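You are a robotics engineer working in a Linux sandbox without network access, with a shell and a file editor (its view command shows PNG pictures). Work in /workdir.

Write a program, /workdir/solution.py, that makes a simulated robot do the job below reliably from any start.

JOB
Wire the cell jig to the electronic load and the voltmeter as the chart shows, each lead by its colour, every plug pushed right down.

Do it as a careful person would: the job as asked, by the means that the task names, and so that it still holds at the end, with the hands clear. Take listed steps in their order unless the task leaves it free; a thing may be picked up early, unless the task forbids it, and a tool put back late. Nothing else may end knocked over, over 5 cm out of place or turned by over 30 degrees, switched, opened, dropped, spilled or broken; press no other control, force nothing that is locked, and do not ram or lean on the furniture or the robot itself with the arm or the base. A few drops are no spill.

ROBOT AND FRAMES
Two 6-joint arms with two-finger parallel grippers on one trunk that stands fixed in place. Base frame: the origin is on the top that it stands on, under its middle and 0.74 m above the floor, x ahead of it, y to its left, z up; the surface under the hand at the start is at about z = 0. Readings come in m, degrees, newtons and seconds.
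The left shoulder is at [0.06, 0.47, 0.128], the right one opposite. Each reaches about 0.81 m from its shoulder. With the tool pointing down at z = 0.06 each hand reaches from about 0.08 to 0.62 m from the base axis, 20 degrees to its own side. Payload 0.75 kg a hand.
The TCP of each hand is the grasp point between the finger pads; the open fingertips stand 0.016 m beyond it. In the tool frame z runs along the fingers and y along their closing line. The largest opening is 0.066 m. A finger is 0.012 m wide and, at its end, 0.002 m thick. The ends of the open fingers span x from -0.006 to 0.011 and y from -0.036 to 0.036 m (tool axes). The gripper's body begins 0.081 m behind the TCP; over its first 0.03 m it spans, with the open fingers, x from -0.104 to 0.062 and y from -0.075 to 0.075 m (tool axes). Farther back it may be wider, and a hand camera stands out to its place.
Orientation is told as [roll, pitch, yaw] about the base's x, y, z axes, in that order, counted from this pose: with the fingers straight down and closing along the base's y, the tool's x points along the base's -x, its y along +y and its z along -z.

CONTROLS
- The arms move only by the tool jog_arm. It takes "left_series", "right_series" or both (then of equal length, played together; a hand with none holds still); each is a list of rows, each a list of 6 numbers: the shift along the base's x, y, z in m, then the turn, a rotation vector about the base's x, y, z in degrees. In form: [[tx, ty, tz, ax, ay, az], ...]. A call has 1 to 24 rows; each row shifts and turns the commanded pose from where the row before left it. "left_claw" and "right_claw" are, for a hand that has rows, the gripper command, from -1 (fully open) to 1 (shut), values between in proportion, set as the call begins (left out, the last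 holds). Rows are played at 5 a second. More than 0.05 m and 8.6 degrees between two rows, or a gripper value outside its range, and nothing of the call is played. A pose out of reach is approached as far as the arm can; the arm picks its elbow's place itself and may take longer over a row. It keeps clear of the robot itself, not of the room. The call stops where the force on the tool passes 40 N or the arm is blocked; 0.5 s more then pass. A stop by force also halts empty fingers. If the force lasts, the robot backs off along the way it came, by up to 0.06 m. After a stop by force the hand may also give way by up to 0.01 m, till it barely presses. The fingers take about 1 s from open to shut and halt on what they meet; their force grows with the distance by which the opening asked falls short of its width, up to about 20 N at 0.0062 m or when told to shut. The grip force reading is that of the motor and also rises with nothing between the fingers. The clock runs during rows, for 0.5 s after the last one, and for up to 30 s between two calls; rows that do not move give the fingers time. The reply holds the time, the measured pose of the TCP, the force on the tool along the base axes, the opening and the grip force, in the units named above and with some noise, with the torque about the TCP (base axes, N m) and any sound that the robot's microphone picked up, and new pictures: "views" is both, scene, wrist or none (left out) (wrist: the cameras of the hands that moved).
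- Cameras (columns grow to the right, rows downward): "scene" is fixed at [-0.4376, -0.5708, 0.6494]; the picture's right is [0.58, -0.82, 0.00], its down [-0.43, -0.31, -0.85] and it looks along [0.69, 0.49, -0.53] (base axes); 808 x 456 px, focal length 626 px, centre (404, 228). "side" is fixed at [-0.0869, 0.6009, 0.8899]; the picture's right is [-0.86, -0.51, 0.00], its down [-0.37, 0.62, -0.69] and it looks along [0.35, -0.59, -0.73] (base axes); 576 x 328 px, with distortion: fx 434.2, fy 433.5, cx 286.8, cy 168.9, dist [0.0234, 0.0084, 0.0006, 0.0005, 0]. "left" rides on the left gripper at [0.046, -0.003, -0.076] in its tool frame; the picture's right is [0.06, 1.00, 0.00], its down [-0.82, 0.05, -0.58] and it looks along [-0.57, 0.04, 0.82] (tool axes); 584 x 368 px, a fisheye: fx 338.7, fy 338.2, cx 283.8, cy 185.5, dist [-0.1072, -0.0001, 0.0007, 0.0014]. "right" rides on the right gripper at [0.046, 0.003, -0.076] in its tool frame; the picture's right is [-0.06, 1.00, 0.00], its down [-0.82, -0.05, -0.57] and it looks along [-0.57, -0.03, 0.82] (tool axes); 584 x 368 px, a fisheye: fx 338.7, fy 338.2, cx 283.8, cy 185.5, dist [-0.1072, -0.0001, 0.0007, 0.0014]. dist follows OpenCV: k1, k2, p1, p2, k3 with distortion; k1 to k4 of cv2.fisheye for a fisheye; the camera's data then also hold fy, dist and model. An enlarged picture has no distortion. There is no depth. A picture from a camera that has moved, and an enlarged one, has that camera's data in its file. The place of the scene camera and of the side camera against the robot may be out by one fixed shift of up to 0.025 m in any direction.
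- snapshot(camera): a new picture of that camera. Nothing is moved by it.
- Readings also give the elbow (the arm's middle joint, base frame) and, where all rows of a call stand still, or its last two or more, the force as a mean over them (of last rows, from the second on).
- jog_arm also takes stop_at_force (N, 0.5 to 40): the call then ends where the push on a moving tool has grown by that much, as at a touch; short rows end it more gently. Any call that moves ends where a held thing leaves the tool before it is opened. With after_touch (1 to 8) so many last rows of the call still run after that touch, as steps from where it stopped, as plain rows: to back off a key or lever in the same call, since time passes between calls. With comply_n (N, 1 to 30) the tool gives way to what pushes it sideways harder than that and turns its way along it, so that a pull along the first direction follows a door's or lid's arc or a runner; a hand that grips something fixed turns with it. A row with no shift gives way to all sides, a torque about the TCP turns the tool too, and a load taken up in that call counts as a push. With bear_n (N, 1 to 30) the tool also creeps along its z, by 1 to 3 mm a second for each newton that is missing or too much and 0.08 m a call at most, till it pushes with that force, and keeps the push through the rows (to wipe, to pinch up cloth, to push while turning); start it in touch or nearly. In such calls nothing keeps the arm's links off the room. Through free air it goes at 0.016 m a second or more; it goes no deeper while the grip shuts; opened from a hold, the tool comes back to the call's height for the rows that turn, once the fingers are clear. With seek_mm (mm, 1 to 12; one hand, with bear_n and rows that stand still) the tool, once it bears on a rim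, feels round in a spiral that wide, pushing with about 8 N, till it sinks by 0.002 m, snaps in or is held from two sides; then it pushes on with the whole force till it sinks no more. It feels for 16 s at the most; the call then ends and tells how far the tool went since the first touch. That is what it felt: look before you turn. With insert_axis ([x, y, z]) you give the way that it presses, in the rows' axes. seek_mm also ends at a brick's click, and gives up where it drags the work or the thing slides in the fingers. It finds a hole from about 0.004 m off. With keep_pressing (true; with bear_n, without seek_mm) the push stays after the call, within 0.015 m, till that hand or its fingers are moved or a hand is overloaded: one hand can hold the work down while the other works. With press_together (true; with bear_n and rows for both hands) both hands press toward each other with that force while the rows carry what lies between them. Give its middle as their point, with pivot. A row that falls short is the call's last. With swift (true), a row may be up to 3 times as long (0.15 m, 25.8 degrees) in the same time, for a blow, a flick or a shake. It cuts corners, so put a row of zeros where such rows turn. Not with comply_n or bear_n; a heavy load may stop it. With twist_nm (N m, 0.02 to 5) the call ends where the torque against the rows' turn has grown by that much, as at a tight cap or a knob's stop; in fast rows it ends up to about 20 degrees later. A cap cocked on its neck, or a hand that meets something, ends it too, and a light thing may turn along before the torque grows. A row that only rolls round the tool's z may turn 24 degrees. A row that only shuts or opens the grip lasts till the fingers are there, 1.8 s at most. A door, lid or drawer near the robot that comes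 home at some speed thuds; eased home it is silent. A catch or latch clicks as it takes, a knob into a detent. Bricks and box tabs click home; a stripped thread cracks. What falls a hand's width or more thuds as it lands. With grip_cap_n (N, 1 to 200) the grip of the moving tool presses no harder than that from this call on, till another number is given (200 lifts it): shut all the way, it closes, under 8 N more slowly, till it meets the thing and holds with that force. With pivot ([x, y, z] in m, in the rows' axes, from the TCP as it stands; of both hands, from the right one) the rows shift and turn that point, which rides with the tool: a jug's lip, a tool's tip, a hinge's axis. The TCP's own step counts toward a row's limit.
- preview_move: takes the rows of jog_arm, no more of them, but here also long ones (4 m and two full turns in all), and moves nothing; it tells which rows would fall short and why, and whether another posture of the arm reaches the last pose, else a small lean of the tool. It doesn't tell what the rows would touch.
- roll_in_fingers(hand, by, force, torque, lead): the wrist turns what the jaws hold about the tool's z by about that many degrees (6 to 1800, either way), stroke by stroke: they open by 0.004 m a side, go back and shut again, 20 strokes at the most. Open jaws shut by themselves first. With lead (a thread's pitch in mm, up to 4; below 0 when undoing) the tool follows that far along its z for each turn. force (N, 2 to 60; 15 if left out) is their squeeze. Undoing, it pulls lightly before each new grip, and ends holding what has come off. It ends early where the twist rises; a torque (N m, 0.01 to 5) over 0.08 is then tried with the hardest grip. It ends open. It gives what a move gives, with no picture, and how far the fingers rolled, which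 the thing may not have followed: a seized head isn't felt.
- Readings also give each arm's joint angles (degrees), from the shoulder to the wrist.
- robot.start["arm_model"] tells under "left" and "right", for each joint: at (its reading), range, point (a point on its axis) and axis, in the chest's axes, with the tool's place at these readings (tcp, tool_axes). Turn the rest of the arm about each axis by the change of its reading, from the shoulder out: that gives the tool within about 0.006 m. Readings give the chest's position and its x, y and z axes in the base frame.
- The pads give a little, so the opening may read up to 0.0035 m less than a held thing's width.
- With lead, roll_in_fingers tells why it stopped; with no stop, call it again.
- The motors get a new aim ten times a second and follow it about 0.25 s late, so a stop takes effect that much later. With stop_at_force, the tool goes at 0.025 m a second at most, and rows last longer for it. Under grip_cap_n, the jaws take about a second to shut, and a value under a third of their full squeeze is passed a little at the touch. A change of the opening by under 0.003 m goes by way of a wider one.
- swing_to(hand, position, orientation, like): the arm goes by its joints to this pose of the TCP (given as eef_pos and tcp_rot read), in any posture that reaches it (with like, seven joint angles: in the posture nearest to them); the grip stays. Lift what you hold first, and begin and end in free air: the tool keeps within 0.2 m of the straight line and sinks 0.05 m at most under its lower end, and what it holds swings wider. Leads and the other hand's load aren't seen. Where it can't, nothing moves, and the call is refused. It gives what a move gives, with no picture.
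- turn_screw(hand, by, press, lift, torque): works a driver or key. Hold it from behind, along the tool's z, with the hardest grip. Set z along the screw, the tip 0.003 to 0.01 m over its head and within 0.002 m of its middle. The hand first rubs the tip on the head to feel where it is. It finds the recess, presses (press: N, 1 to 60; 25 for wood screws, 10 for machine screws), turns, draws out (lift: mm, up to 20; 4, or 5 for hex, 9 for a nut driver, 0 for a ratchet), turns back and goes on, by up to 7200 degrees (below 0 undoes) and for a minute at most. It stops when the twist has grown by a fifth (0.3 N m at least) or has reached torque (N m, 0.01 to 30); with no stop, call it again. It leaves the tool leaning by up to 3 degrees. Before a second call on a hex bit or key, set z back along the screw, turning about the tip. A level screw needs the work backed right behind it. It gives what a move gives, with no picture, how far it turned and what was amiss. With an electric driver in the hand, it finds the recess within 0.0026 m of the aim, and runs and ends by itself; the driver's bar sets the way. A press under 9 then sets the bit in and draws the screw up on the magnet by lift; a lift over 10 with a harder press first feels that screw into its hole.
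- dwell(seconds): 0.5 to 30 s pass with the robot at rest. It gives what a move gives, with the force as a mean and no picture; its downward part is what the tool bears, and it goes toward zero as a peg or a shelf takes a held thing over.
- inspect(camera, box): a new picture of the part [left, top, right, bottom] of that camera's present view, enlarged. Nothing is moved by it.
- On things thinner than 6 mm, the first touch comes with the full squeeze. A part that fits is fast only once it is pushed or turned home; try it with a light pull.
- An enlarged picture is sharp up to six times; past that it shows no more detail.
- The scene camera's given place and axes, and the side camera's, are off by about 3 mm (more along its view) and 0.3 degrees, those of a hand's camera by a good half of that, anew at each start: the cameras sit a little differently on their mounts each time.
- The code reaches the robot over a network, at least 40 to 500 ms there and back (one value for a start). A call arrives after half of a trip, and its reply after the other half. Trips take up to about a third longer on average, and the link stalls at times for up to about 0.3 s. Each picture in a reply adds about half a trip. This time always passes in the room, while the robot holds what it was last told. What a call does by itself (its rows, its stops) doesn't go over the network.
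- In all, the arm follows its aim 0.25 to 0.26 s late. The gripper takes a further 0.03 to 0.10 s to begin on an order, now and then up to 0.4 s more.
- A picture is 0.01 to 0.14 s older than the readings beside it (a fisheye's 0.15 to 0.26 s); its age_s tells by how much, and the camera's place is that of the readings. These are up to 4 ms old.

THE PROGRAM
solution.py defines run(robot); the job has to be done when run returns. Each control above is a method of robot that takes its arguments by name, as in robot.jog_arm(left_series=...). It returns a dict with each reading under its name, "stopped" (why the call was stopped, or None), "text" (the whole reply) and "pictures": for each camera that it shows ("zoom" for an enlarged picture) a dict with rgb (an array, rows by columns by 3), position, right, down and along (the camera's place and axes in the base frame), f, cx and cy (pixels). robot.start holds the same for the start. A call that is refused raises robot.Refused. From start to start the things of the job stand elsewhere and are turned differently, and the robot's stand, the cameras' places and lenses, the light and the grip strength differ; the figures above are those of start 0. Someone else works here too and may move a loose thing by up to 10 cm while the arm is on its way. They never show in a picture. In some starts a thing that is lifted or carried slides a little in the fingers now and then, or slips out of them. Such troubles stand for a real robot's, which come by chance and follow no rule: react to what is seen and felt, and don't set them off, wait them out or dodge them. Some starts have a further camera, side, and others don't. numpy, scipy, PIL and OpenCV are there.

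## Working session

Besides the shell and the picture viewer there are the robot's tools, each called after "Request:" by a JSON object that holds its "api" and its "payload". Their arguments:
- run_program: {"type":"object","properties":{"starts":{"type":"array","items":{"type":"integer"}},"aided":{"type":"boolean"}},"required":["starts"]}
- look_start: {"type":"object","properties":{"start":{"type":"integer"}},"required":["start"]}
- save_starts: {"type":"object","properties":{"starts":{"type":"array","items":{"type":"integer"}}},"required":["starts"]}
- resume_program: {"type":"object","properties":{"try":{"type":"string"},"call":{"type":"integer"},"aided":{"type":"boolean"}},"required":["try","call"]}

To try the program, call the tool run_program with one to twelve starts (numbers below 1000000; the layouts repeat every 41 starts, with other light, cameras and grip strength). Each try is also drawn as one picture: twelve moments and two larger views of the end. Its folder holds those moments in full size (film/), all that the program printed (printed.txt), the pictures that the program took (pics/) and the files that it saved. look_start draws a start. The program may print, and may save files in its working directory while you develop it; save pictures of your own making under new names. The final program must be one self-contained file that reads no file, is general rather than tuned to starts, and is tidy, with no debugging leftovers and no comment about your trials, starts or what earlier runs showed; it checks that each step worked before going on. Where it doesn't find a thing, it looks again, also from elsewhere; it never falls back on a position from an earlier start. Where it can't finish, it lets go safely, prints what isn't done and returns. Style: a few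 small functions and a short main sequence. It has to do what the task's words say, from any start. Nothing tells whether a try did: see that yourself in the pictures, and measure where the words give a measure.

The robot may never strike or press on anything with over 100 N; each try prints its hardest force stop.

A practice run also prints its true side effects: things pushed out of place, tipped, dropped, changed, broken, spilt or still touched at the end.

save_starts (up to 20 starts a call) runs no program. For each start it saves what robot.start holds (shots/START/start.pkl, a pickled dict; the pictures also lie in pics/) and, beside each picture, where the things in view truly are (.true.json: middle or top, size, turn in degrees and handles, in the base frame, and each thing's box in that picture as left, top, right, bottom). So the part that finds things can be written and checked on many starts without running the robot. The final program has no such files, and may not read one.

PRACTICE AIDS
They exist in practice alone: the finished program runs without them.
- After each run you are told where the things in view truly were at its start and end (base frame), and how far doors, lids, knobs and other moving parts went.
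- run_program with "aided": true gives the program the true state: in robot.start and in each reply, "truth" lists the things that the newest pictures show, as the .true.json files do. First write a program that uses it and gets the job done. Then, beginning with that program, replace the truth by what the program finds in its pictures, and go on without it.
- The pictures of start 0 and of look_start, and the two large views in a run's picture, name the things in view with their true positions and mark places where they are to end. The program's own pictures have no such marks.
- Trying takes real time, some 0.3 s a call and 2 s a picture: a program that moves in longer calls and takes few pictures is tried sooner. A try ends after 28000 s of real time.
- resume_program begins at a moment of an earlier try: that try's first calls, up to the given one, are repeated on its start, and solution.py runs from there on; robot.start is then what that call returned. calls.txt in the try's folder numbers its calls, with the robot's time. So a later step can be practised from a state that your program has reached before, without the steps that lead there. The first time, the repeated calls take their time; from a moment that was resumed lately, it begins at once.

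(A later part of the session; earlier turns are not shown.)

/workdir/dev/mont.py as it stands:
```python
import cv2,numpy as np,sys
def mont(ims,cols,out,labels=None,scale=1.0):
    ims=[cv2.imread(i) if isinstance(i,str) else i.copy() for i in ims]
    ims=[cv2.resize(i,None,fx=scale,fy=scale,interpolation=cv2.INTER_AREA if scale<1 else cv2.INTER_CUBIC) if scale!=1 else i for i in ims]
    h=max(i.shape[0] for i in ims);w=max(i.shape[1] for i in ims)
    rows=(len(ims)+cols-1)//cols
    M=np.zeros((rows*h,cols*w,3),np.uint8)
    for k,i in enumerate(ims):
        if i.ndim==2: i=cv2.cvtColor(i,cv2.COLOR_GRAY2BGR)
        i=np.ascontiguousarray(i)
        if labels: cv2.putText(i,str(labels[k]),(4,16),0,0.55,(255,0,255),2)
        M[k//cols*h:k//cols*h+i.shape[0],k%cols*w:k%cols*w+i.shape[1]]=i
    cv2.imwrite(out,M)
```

View /workdir/start0/pics/000_scene.png

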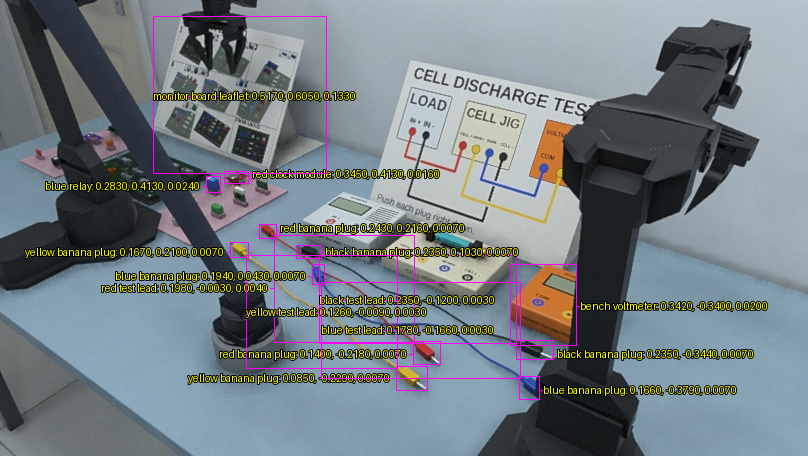

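```bash
cd /workdir/dev && python -c "
from mont import *
import glob
ims=[];lab=[]
for s in (0,4,26):
    fs=sorted(glob.glob(f'../runs/008_start{s}/pics/*zoom.png'))
    ims+=fs; lab+=[f'{s} {f[-12:-9]}' for f in fs]
mont(ims,4,'v/a.png',lab,0.8)
"; cat lib1.py | head -120; ls ../runs/005_start1/pics ../runs/007_start1/pics; cat ../runs/007_start1/printed.txt | tail -30
```

```text
import numpy as np, pickle, time, cv2
from scipy.spatial.transform import Rotation as Rot
np.set_printoptions(precision=4, suppress=True, linewidth=200)
DOWN = np.diag([-1., 1., -1.])
UP = np.array([0,0,1.])
def rpy_to_R(rpy): return Rot.from_euler('xyz', rpy, degrees=True).as_matrix() @ DOWN
def R_to_rpy(R): return Rot.from_matrix(R @ DOWN.T).as_euler('xyz', degrees=True)
def rot(axis, deg): return Rot.from_euler(axis, deg, degrees=True).as_matrix()
def tool(az, pitch):
    "tool z points toward azimuth az, pitch degrees below the horizontal (90 = down, >90 = back)"
    return rot('z', az) @ rot('y', pitch - 90) @ DOWN
SIGN = {'left': -1, 'right': 1}
def shoulder(h): return np.array([0.06, -0.47 * SIGN[h], 0.128])
FL = np.array([[0,0,1.],[0,1,0],[-1,0,0]])
def fk(h, q):
    s = SIGN[h]
    R = rot('z', s*q[0]) @ rot('y', q[1]); e = shoulder(h) + R @ [0.05955, 0, 0.3]
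    R = R @ rot('y', q[3]-90); w = e + R @ [0.3,0,0]
    R = R @ rot('x', s*q[4]) @ rot('y', q[5]) @ rot('x', s*q[6]) @ FL
    return w + 0.1997*R[:,2], R
LOG = open('log.txt','w')
def log(*a): print(*a, file=LOG, flush=True)
def show(tag, r, h):
    log(tag, 't', r['t'], 'stop', r['stopped'], r[h+'_eef_pos'], r[h+'_tcp_rot'], 'F', r[h+'_force'], 'w', r[h+'_width'], r[h+'_grip_force'], r[h+'_joint angles'], 'wall %.1f'%(time.time()-T0))
T0=time.time()
class Arm:
    def __init__(s, robot, h):
        s.robot, s.h = robot, h; s.read(robot.start); s.cp, s.cR = s.p.copy(), s.R.copy()
    def read(s, r):
        s.r = r; s.p = np.array(r[s.h+'_eef_pos']); s.R = rpy_to_R(r[s.h+'_tcp_rot']); return r
    def jog(s, rows, claw=None, **k):
        k[s.h+'_series'] = [list(map(float, x)) for x in rows]
        if claw is not None: k[s.h+'_claw'] = claw
        return s.read(s.robot.jog_arm(**k))
    def go(s, p, R, step=0.04, turn=8, claw=None, **k):
        d = np.array(p) - s.cp; w = Rot.from_matrix(R @ s.cR.T).as_rotvec(degrees=True)
        n = max(1, int(np.ceil(max(np.linalg.norm(d)/step, np.linalg.norm(w)/turn))))
        rows = [np.r_[d, w]/n]*n
        for i in range(0, n, 24): r = s.jog(rows[i:i+24], claw, **k)
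        s.cp, s.cR = np.array(p, float), R
        log('  err', (s.p-s.cp)*1000, Rot.from_matrix(s.R @ R.T).as_rotvec(degrees=True)); show('go', r, s.h)
        return r
    def settle(s, p, R, n=3, tol=0.0006, **k):
        s.go(p,R,**k)
        for i in range(n):
            e=np.array(p)-s.p
            if np.linalg.norm(e)<tol: break
            s.go(s.cp+e, R@s.R.T@s.cR)
import json,cv2,numpy as np
from scipy.spatial.transform import Rotation as Rot
from scipy import ndimage as ndi
np.set_printoptions(precision=4, suppress=True, linewidth=200)
def unit(v): return v/np.linalg.norm(v,axis=-1,keepdims=True)
class View:
    def __init__(s,pic):
        s.rgb=pic['rgb'].astype(np.float32); s.f=pic['f']; s.c=np.array([pic['cx'],pic['cy']])-0.5
        s.p=np.array(pic['position']); s.R=Rot.from_matrix(np.array([pic['right'],pic['down'],pic['along']]).T).as_matrix()
    def pixel(s,X):
        c=(np.asarray(X)-s.p)@s.R
        return c[...,:2]/np.maximum(c[...,2:],1e-6)*s.f+s.c
    def ray(s,uv):
        uv=np.asarray(uv,float); return unit(np.concatenate([(uv-s.c)/s.f,np.ones(uv.shape[:-1]+(1,))],-1)@s.R.T)
    def hit(s,uv,z):
        d=s.ray(uv); return s.p+d*((z-s.p[2])/d[...,2:])
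def load(path):
    d=json.load(open(path.replace('.png','.json'))); d['rgb']=cv2.imread(path)[...,::-1]; return d
D=dict(L=0.030,W=0.014,r=0.002,pin=0.017,boot=0.010,b0=0.0047,b1=0.003,pr=0.002,tr=0.0015)
RING=0.0095
def tone(rgb,colour):
    r,g,b=np.moveaxis(np.log(rgb+8),-1,0)
    if colour=='red': return r-g-0.5*np.maximum(g-b,0)
    if colour=='yellow': return g-b-2*np.maximum(r-g-0.2,0)
    if colour=='blue': return b-(r+g)/2
    return -np.maximum(np.maximum(r,g),b)
def ring_outline(eye,p,R):
    a=np.linspace(0,2*np.pi,90,endpoint=False)
    out=np.c_[np.cos(a),np.sin(a)]@R[:,:2].T
    X=p+RING*out; n=unit(np.cross(np.cross(R[:,2],out),X-eye))
    return X,n*np.sign(np.sum(n*out,1))[:,None]
def plug_outline(eye,p,R):
    # plug frame: z toward the pin
    e=(eye-p)@R; r=D['r']
    C=np.array([[x,y,z] for x in(-1,1) for y in(-1,1) for z in(-1,1)])*(np.array([D['W'],D['W'],D['L']])/2-r)
    w=unit(-e); u=unit(np.cross(w,[0.01,0,1])); v=np.cross(w,u); d=C-e
    hull=cv2.convexHull((np.c_[d@u,d@v]/(d@w)[:,None]).astype(np.float32),returnPoints=False)[:,0]
    A=C[hull]; B=np.roll(A,-1,0); N=unit(np.cross(A-e,B-e)); N*=np.sign(N@e)[:,None]
    X,M=[],[]
    for a,b,n,n2 in zip(A,B,N,np.roll(N,-1,0)):
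        k=int(np.linalg.norm(np.cross(b-a,w))/0.0008)
        for t in (np.arange(k)+.5)/max(k,1): X.append(a+t*(b-a)+r*n); M.append(n)
        k=int(np.linalg.norm(n2-n)*3)
        for t in (np.arange(k)+.5)/max(k,1): m=unit(n+t*(n2-n)); X.append(b+r*m); M.append(m)
    X,M=np.array(X),np.array(M)
    side=unit(np.cross([0,0,1.],e))
    keep=(M[:,2]>-0.3)|(abs(X@side)>0.005)
    X,M=list(X[keep]),list(M[keep])
    for s in(-1,1):
        for t in np.linspace(.3,.85,7):
            a=np.array([0,0,-D['L']/2])+s*side*D['b0']; b=np.array([0,0,-D['L']/2-D['boot']])+s*side*D['b1']
            n=unit(np.cross(a-e,b-e)); n*=np.sign(n@side*s); X.append(a+t*(b-a)); M.append(n)
    return p+np.array(X)@R.T,np.array(M)@R.T
def edges(view,X,N,colour,reach,fine):
    uv=view.pixel(X); nc=N@view.R; scale=view.f/(((X-view.p)@view.R[:,2])*np.linalg.norm(nc[:,:2],axis=1)); n2=unit(nc[:,:2])
    k=int(max(2.5,reach*np.median(scale))*2); s=np.arange(-k-6,k+7)/2
    P=(uv[:,None]+s[None,:,None]*n2[:,None]).astype(np.float32)
    t=np.c_[-n2[:,1],n2[:,0]].astype(np.float32)[:,None]
    prof=sum(cv2.remap(view.rgb,*np.moveaxis(P+j*t,-1,0),cv2.INTER_CUBIC,borderMode=cv2.BORDER_REPLICATE) for j in(-1,0,1)).clip(0)/3
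    T=tone(prof,colour); drop=T[:,:-12]-T[:,12:]
    G=np.linalg.norm(ndi.gaussian_filter1d(prof,2,axis=1,order=1),axis=2)[:,6:-6]
    score=G/(prof.mean(2)[:,6:-6]+20)*np.clip(drop,0,.4)*np.exp(-.5*(s[6:-6]/(k/2))**2)
    peak=(G>=np.roll(G,1,1))&(G>np.roll(G,-1,1)); peak[:,[0,-1]]=False
    j=np.argmax(score*peak,1).clip(1,2*k-1); i=np.arange(len(j))
    a,b,c=G[i,j-1],G[i,j],G[i,j+1]; off=s[6:-6][j]+0.25*(a-c)/np.minimum(a-2*b+c,-1e-6)
    outside=prof[i,j+12].max(1)
    h,w=view.rgb.shape[:2]
    ok=(drop[i,j]>0.15)&peak[i,j]&(outside>0.3*np.percentile(outside,90)+12)&(uv>3).all(1)&(uv<[w-4,h-4]).all(1)
    return off/scale,ok,uv+off[:,None]*n2,scale
def fit(view,outline,colour,p,R,reaches=(.003,.002,.001,.0005,0,0),slack=0.1,dbg=None):
    R0=R.copy()
    for reach in reaches:
../runs/005_start1/pics:
000_left.json
000_left.png
000_right.json
000_right.png
000_scene.json
000_scene.png
000_side.json
000_side.png
036_zoom.json
036_zoom.png
037_zoom.json
037_zoom.png
042_zoom.json
042_zoom.png
043_zoom.json
043_zoom.png
044_zoom.json
044_zoom.png
047_zoom.json
047_zoom.png
049_zoom.json
049_zoom.png
056_zoom.json
056_zoom.png
057_zoom.json
057_zoom.png
059_zoom.json
059_zoom.png
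060_scene.json
060_scene.png

../runs/007_start1/pics:
063_zoom.json
063_zoom.png
069_zoom.json
069_zoom.png
075_zoom.json
075_zoom.png
081_zoom.json
081_zoom.png
087_zoom.json
087_zoom.png
089_zoom.json
089_zoom.png
091_zoom.json
091_zoom.png
093_zoom.json
093_zoom.png
095_zoom.json
095_zoom.png
098_zoom.json
098_zoom.png
100_zoom.json
100_zoom.png
102_zoom.json
102_zoom.png
104_zoom.json
104_zoom.png
107_zoom.json
107_zoom.png
```

View /workdir/dev/v/a.png

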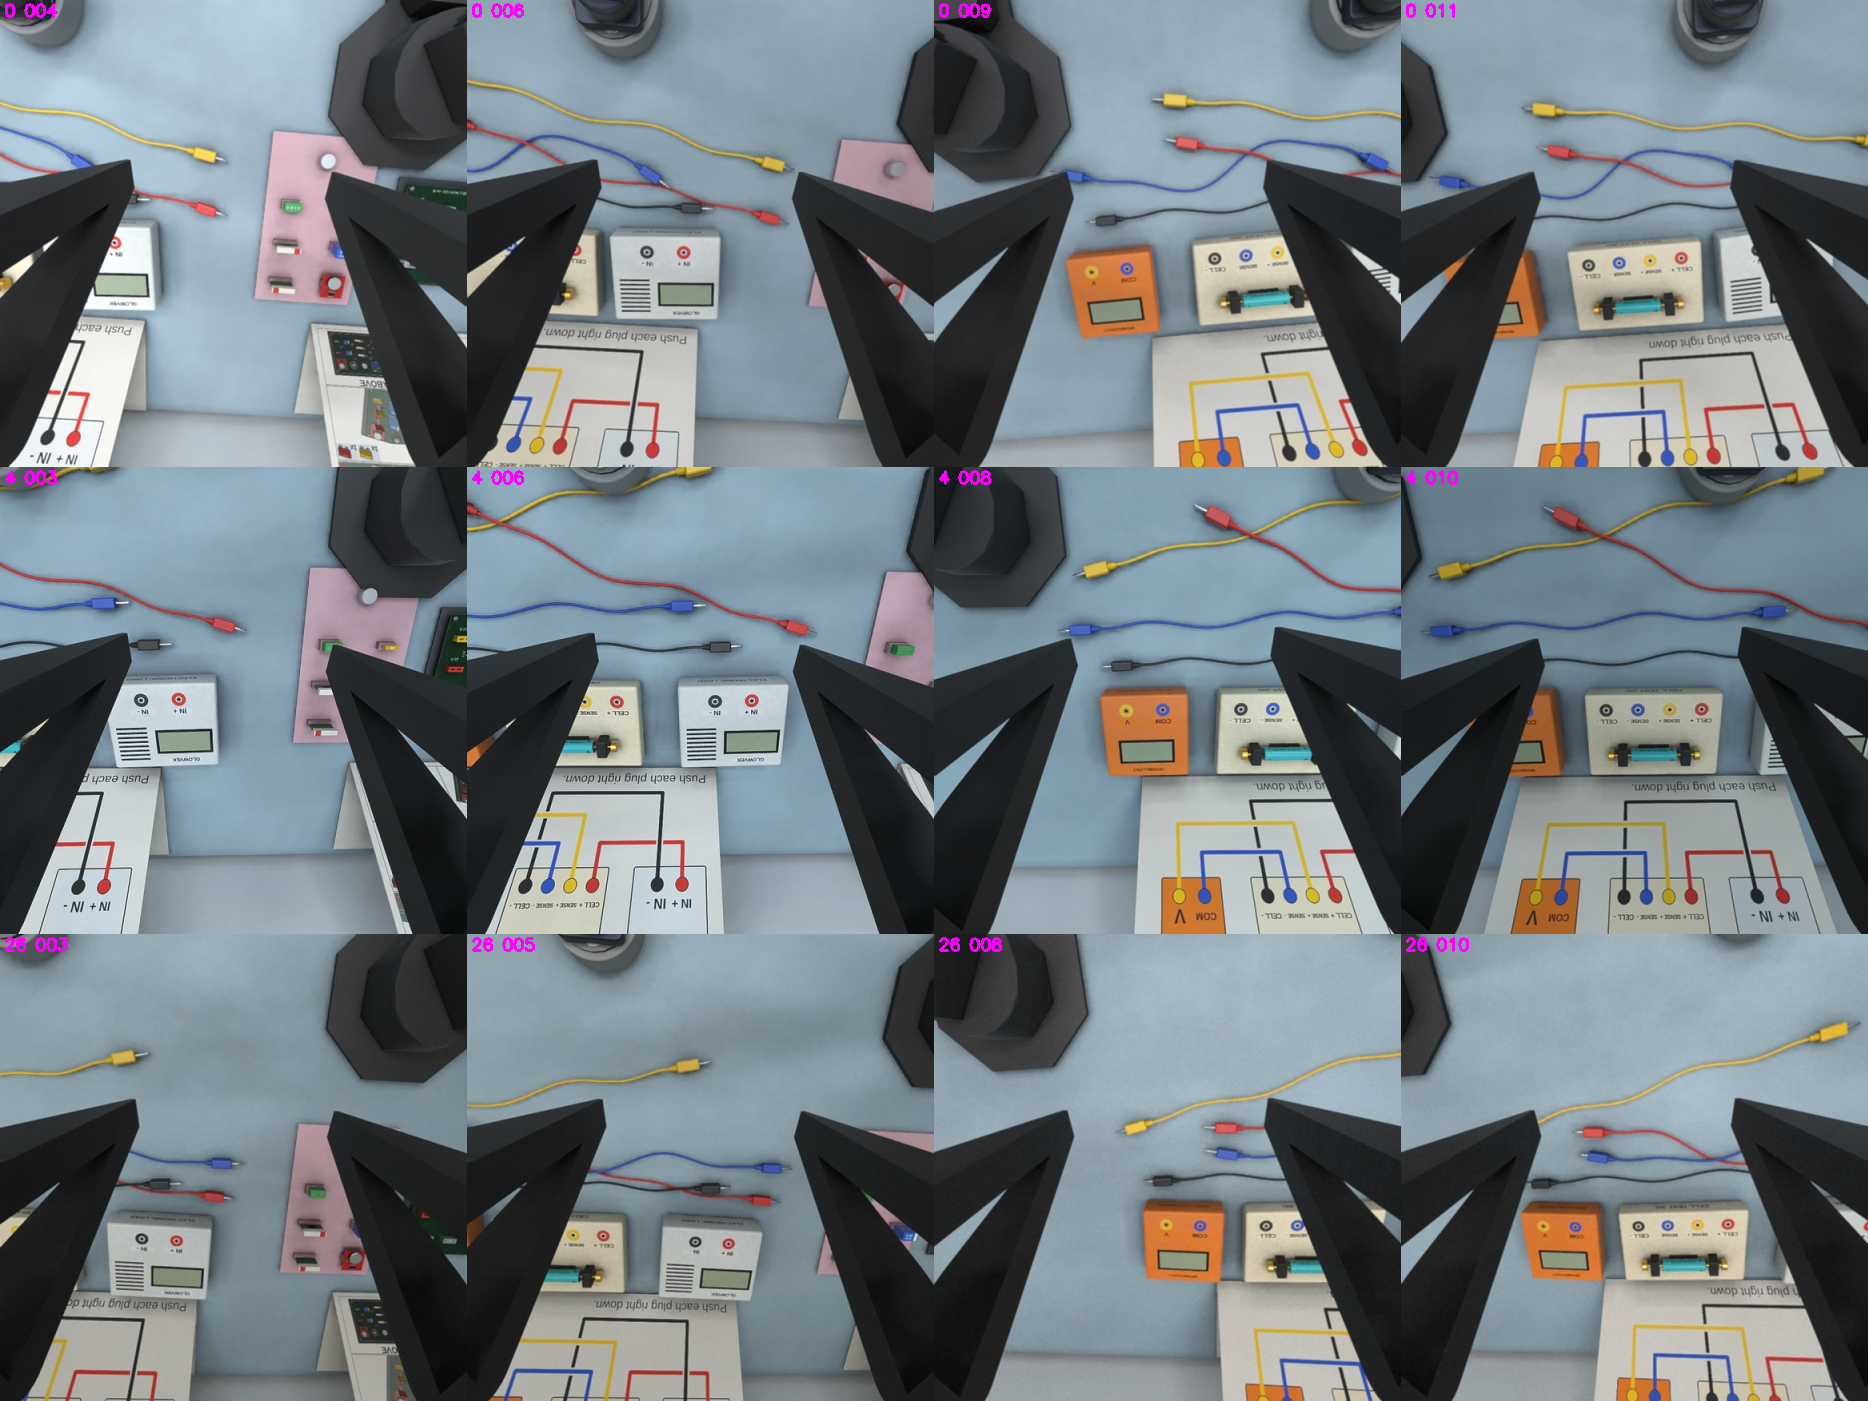

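```bash
cd /workdir/dev && python -c "
from mont import *
import glob
fs=sorted(glob.glob('../runs/005_start1/pics/*zoom.png'))+['../runs/007_start1/pics/%s_zoom.png'%k for k in ('063','089','095','104','107')]
mont(fs,5,'v/a.png',[f[-27:-9] for f in fs],0.62)
"; tail -12 ../runs/007_start1/log.txt; ls ../runs/007_start1 ../runs/007_start1/film; cat ../shots/0/pics/000_scene.true.json | head -c 3000
```

```text
go t 75.3 stop None [0.3957, 0.0264, 0.0653] [9.2, -48.1, 32.0] F [-2.8, -3.5, 11.8] w 0.0127 33.1 [59.8, 29.8, 0.0, 92.9, -50.7, 15.1, 68.1] wall 113.5
[] None
MEAS q 0.47 0.74 ring [0.4009 0.0344 0.0359] [ 0.0516 -0.078   0.9956] tip-ring [  1.846    1.4089 -12.5413] axis [-0.016  -0.0093 -0.9998] inhand [ -0.2463 -14.7031 101.4802] [ -3.2526  84.1282 -91.8868] [([0.401, 0.041, 0.051], 1)]
  err [ 6.0317 -1.6248 15.2157] [ 1.1993 -1.9872  6.5746]
go t 76.7 stop None [0.3961, 0.0268, 0.0641] [9.0, -48.4, 32.2] F [-7.2, -10.2, 16.1] w 0.0127 32.8 [59.8, 30.0, 0.0, 93.0, -52.6, 14.9, 70.0] wall 117.6
[] None
MEAS q 0.45 0.71 ring [0.4011 0.0347 0.0359] [ 0.0536 -0.0765  0.9956] tip-ring [  1.7581   1.4332 -13.6737] axis [-0.0243 -0.018  -0.9995] inhand [ -0.2153 -14.7136 101.4231] [ -3.1928  85.2224 -92.1641] [([0.401, 0.042, 0.049], 2)]
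  err [ 6.1998 -1.7075 16.5938] [ 1.1864 -2.1086  6.4012]
go t 78.0 stop None [0.396, 0.0271, 0.0605] [8.9, -48.5, 32.1] F [-8.5, -11.4, 18.1] w 0.0127 33.0 [59.9, 30.4, 0.0, 93.1, -54.7, 14.7, 72.2] wall 122.4
['heard'] None
MEAS q 0.33 0.39 ring [0.4132 0.0444 0.0272] [0.206  0.0271 0.9782] tip-ring [ -8.7444  -7.0142 -10.7036] axis [ 0.1282  0.0816 -0.9884] inhand [ -0.2383 -14.64   101.7858] [ -3.2574  85.4428 -91.9146] [([0.401, 0.042, 0.046], 3)]
MEAS q 0.01 0.45 ring [0.4188 0.0485 0.0254] [ 0.2077 -0.0213  0.978 ] tip-ring [-13.1134  -7.8744 -22.5921] axis [ 0.1304  0.0199 -0.9913] inhand [ -1.1997 -20.3438 105.1677] [ -4.1311  85.4189 -91.8416] [([0.4, 0.041, 0.046], 1)]
../runs/007_start1:
calls.txt
film
film.png
log.txt
pics
printed.txt
solution.py

../runs/007_start1/film:
00_33s.png
01_39s.png
02_46s.png
03_46s.png
04_51s.png
05_57s.png
06_62s.png
07_68s.png
08_74s.png
09_74s.png
10_79s.png
11_79s.png
{"time_s": 0.0, "things": [{"name": "red test lead", "centre": [0.198, -0.003, 0.004], "corners": [[0.147, -0.192, 0.007], [0.147, -0.192, 0.007], [0.236, 0.189, 0.007], [0.236, 0.189, 0.007]], "top_z": 0.007, "box": [274, 235, 414, 342]}, {"name": "red banana plug", "centre": [0.243, 0.216, 0.007], "size": [0.014, 0.014, 0.057], "yaw": -69.0, "tilt": 90, "foot_top_z": [0.0, 0.014], "box": [259, 224, 276, 238]}, {"name": "red banana plug", "centre": [0.14, -0.218, 0.007], "size": [0.014, 0.014, 0.057], "yaw": 117.0, "tilt": 90, "foot_top_z": [0.0, 0.014], "box": [413, 341, 440, 364]}, {"name": "black test lead", "centre": [0.235, -0.12, 0.003], "corners": [[0.236, 0.075, 0.007], [0.235, -0.316, 0.007], [0.235, -0.316, 0.007], [0.236, 0.075, 0.007]], "top_z": 0.007, "box": [319, 255, 516, 343]}, {"name": "black banana plug", "centre": [0.235, 0.103, 0.007], "size":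 [0.014, 0.014, 0.057], "yaw": -178.0, "tilt": 90, "foot_top_z": [0.0, 0.014], "box": [296, 245, 321, 258]}, {"name": "black banana plug", "centre": [0.235, -0.344, 0.007], "size": [0.014, 0.014, 0.057], "yaw": -119.0, "tilt": 90, "foot_top_z": [0.0, 0.014], "box": [516, 340, 553, 359]}, {"name": "yellow test lead", "centre": [0.126, -0.009, 0.003], "corners": [[0.09, -0.202, 0.007], [0.09, -0.202, 0.007], [0.162, 0.183, 0.007], [0.162, 0.183, 0.007]], "top_z": 0.007, "box": [246, 255, 397, 368]}, {"name": "yellow banana plug", "centre": [0.167, 0.21, 0.007], "size": [0.014, 0.014, 0.057], "yaw": -108.0, "tilt": 90, "foot_top_z": [0.0, 0.014], "box": [230, 242, 248, 257]}, {"name": "yellow banana plug", "centre": [0.085, -0.229, 0.007], "size": [0.014, 0.014, 0.057], "yaw": -109.0, "tilt": 90, "foot_top_z": [0.0, 0.014], "box": [396, 366, 427, 390]}, {"name": "blue test lead", "centre": [0.178, -0.166, 0.003], "corners": [[0.18, 0.019, 0.007], [0.174, -0.353, 0.007], [0.174, -0.353, 0.007], [0.18, 0.019, 0.007]], "top_z": 0.007, "box": [321, 282, 520, 378]}, {"name": "blue banana plug", "centre": [0.194, 0.043, 0.007], "size": [0.014, 0.014, 0.057], "yaw": 154.0, "tilt": 90, "foot_top_z": [0.0, 0.014], "box": [312, 264, 324, 284]}, {"name": "blue banana plug", "centre": [0.166, -0.379, 0.007], "size": [0.014, 0.014, 0.057], "yaw": 152.0, "tilt": 90, "foot_top_z": [0.0, 0.014], "box": [519, 376, 539, 399]}, {"name": "red clock module", "centre": [0.345, 0.413, 0.016], "size": [0.034, 0.038, 0.017], "yaw": 90.0, "tilt": 0, "foot_top_z": [0.008, 0.025], "box": [224, 171, 248, 183]}, {"name": "monitor board leaflet", "centre": [0.517, 0.605, 0.133], "size": [0.42, 0.193, 0.265], "yaw": -90.0, "tilt": 0, "foot_top_z": [0.0, 0.265], "box": [153, 16, 326, 173]}, {"name": "blue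 relay", "centre": [0.283, 0.413, 0.024], "size": [0.023, 0.016, 0.033], "yaw": -90.0, "tilt": 0, "foot_top_z": [0.007, 0.04], "box": [206, 176, 220, 192]}, {"name": "bench voltmeter", "centre": [0.342, -0.34, 0.02], "size": [0.12, 0.128, 0.04], "yaw": -90.0, "tilt": 0, "foot_top_z": [0.0, 0.04], "box": [510, 264, 576, 345
```

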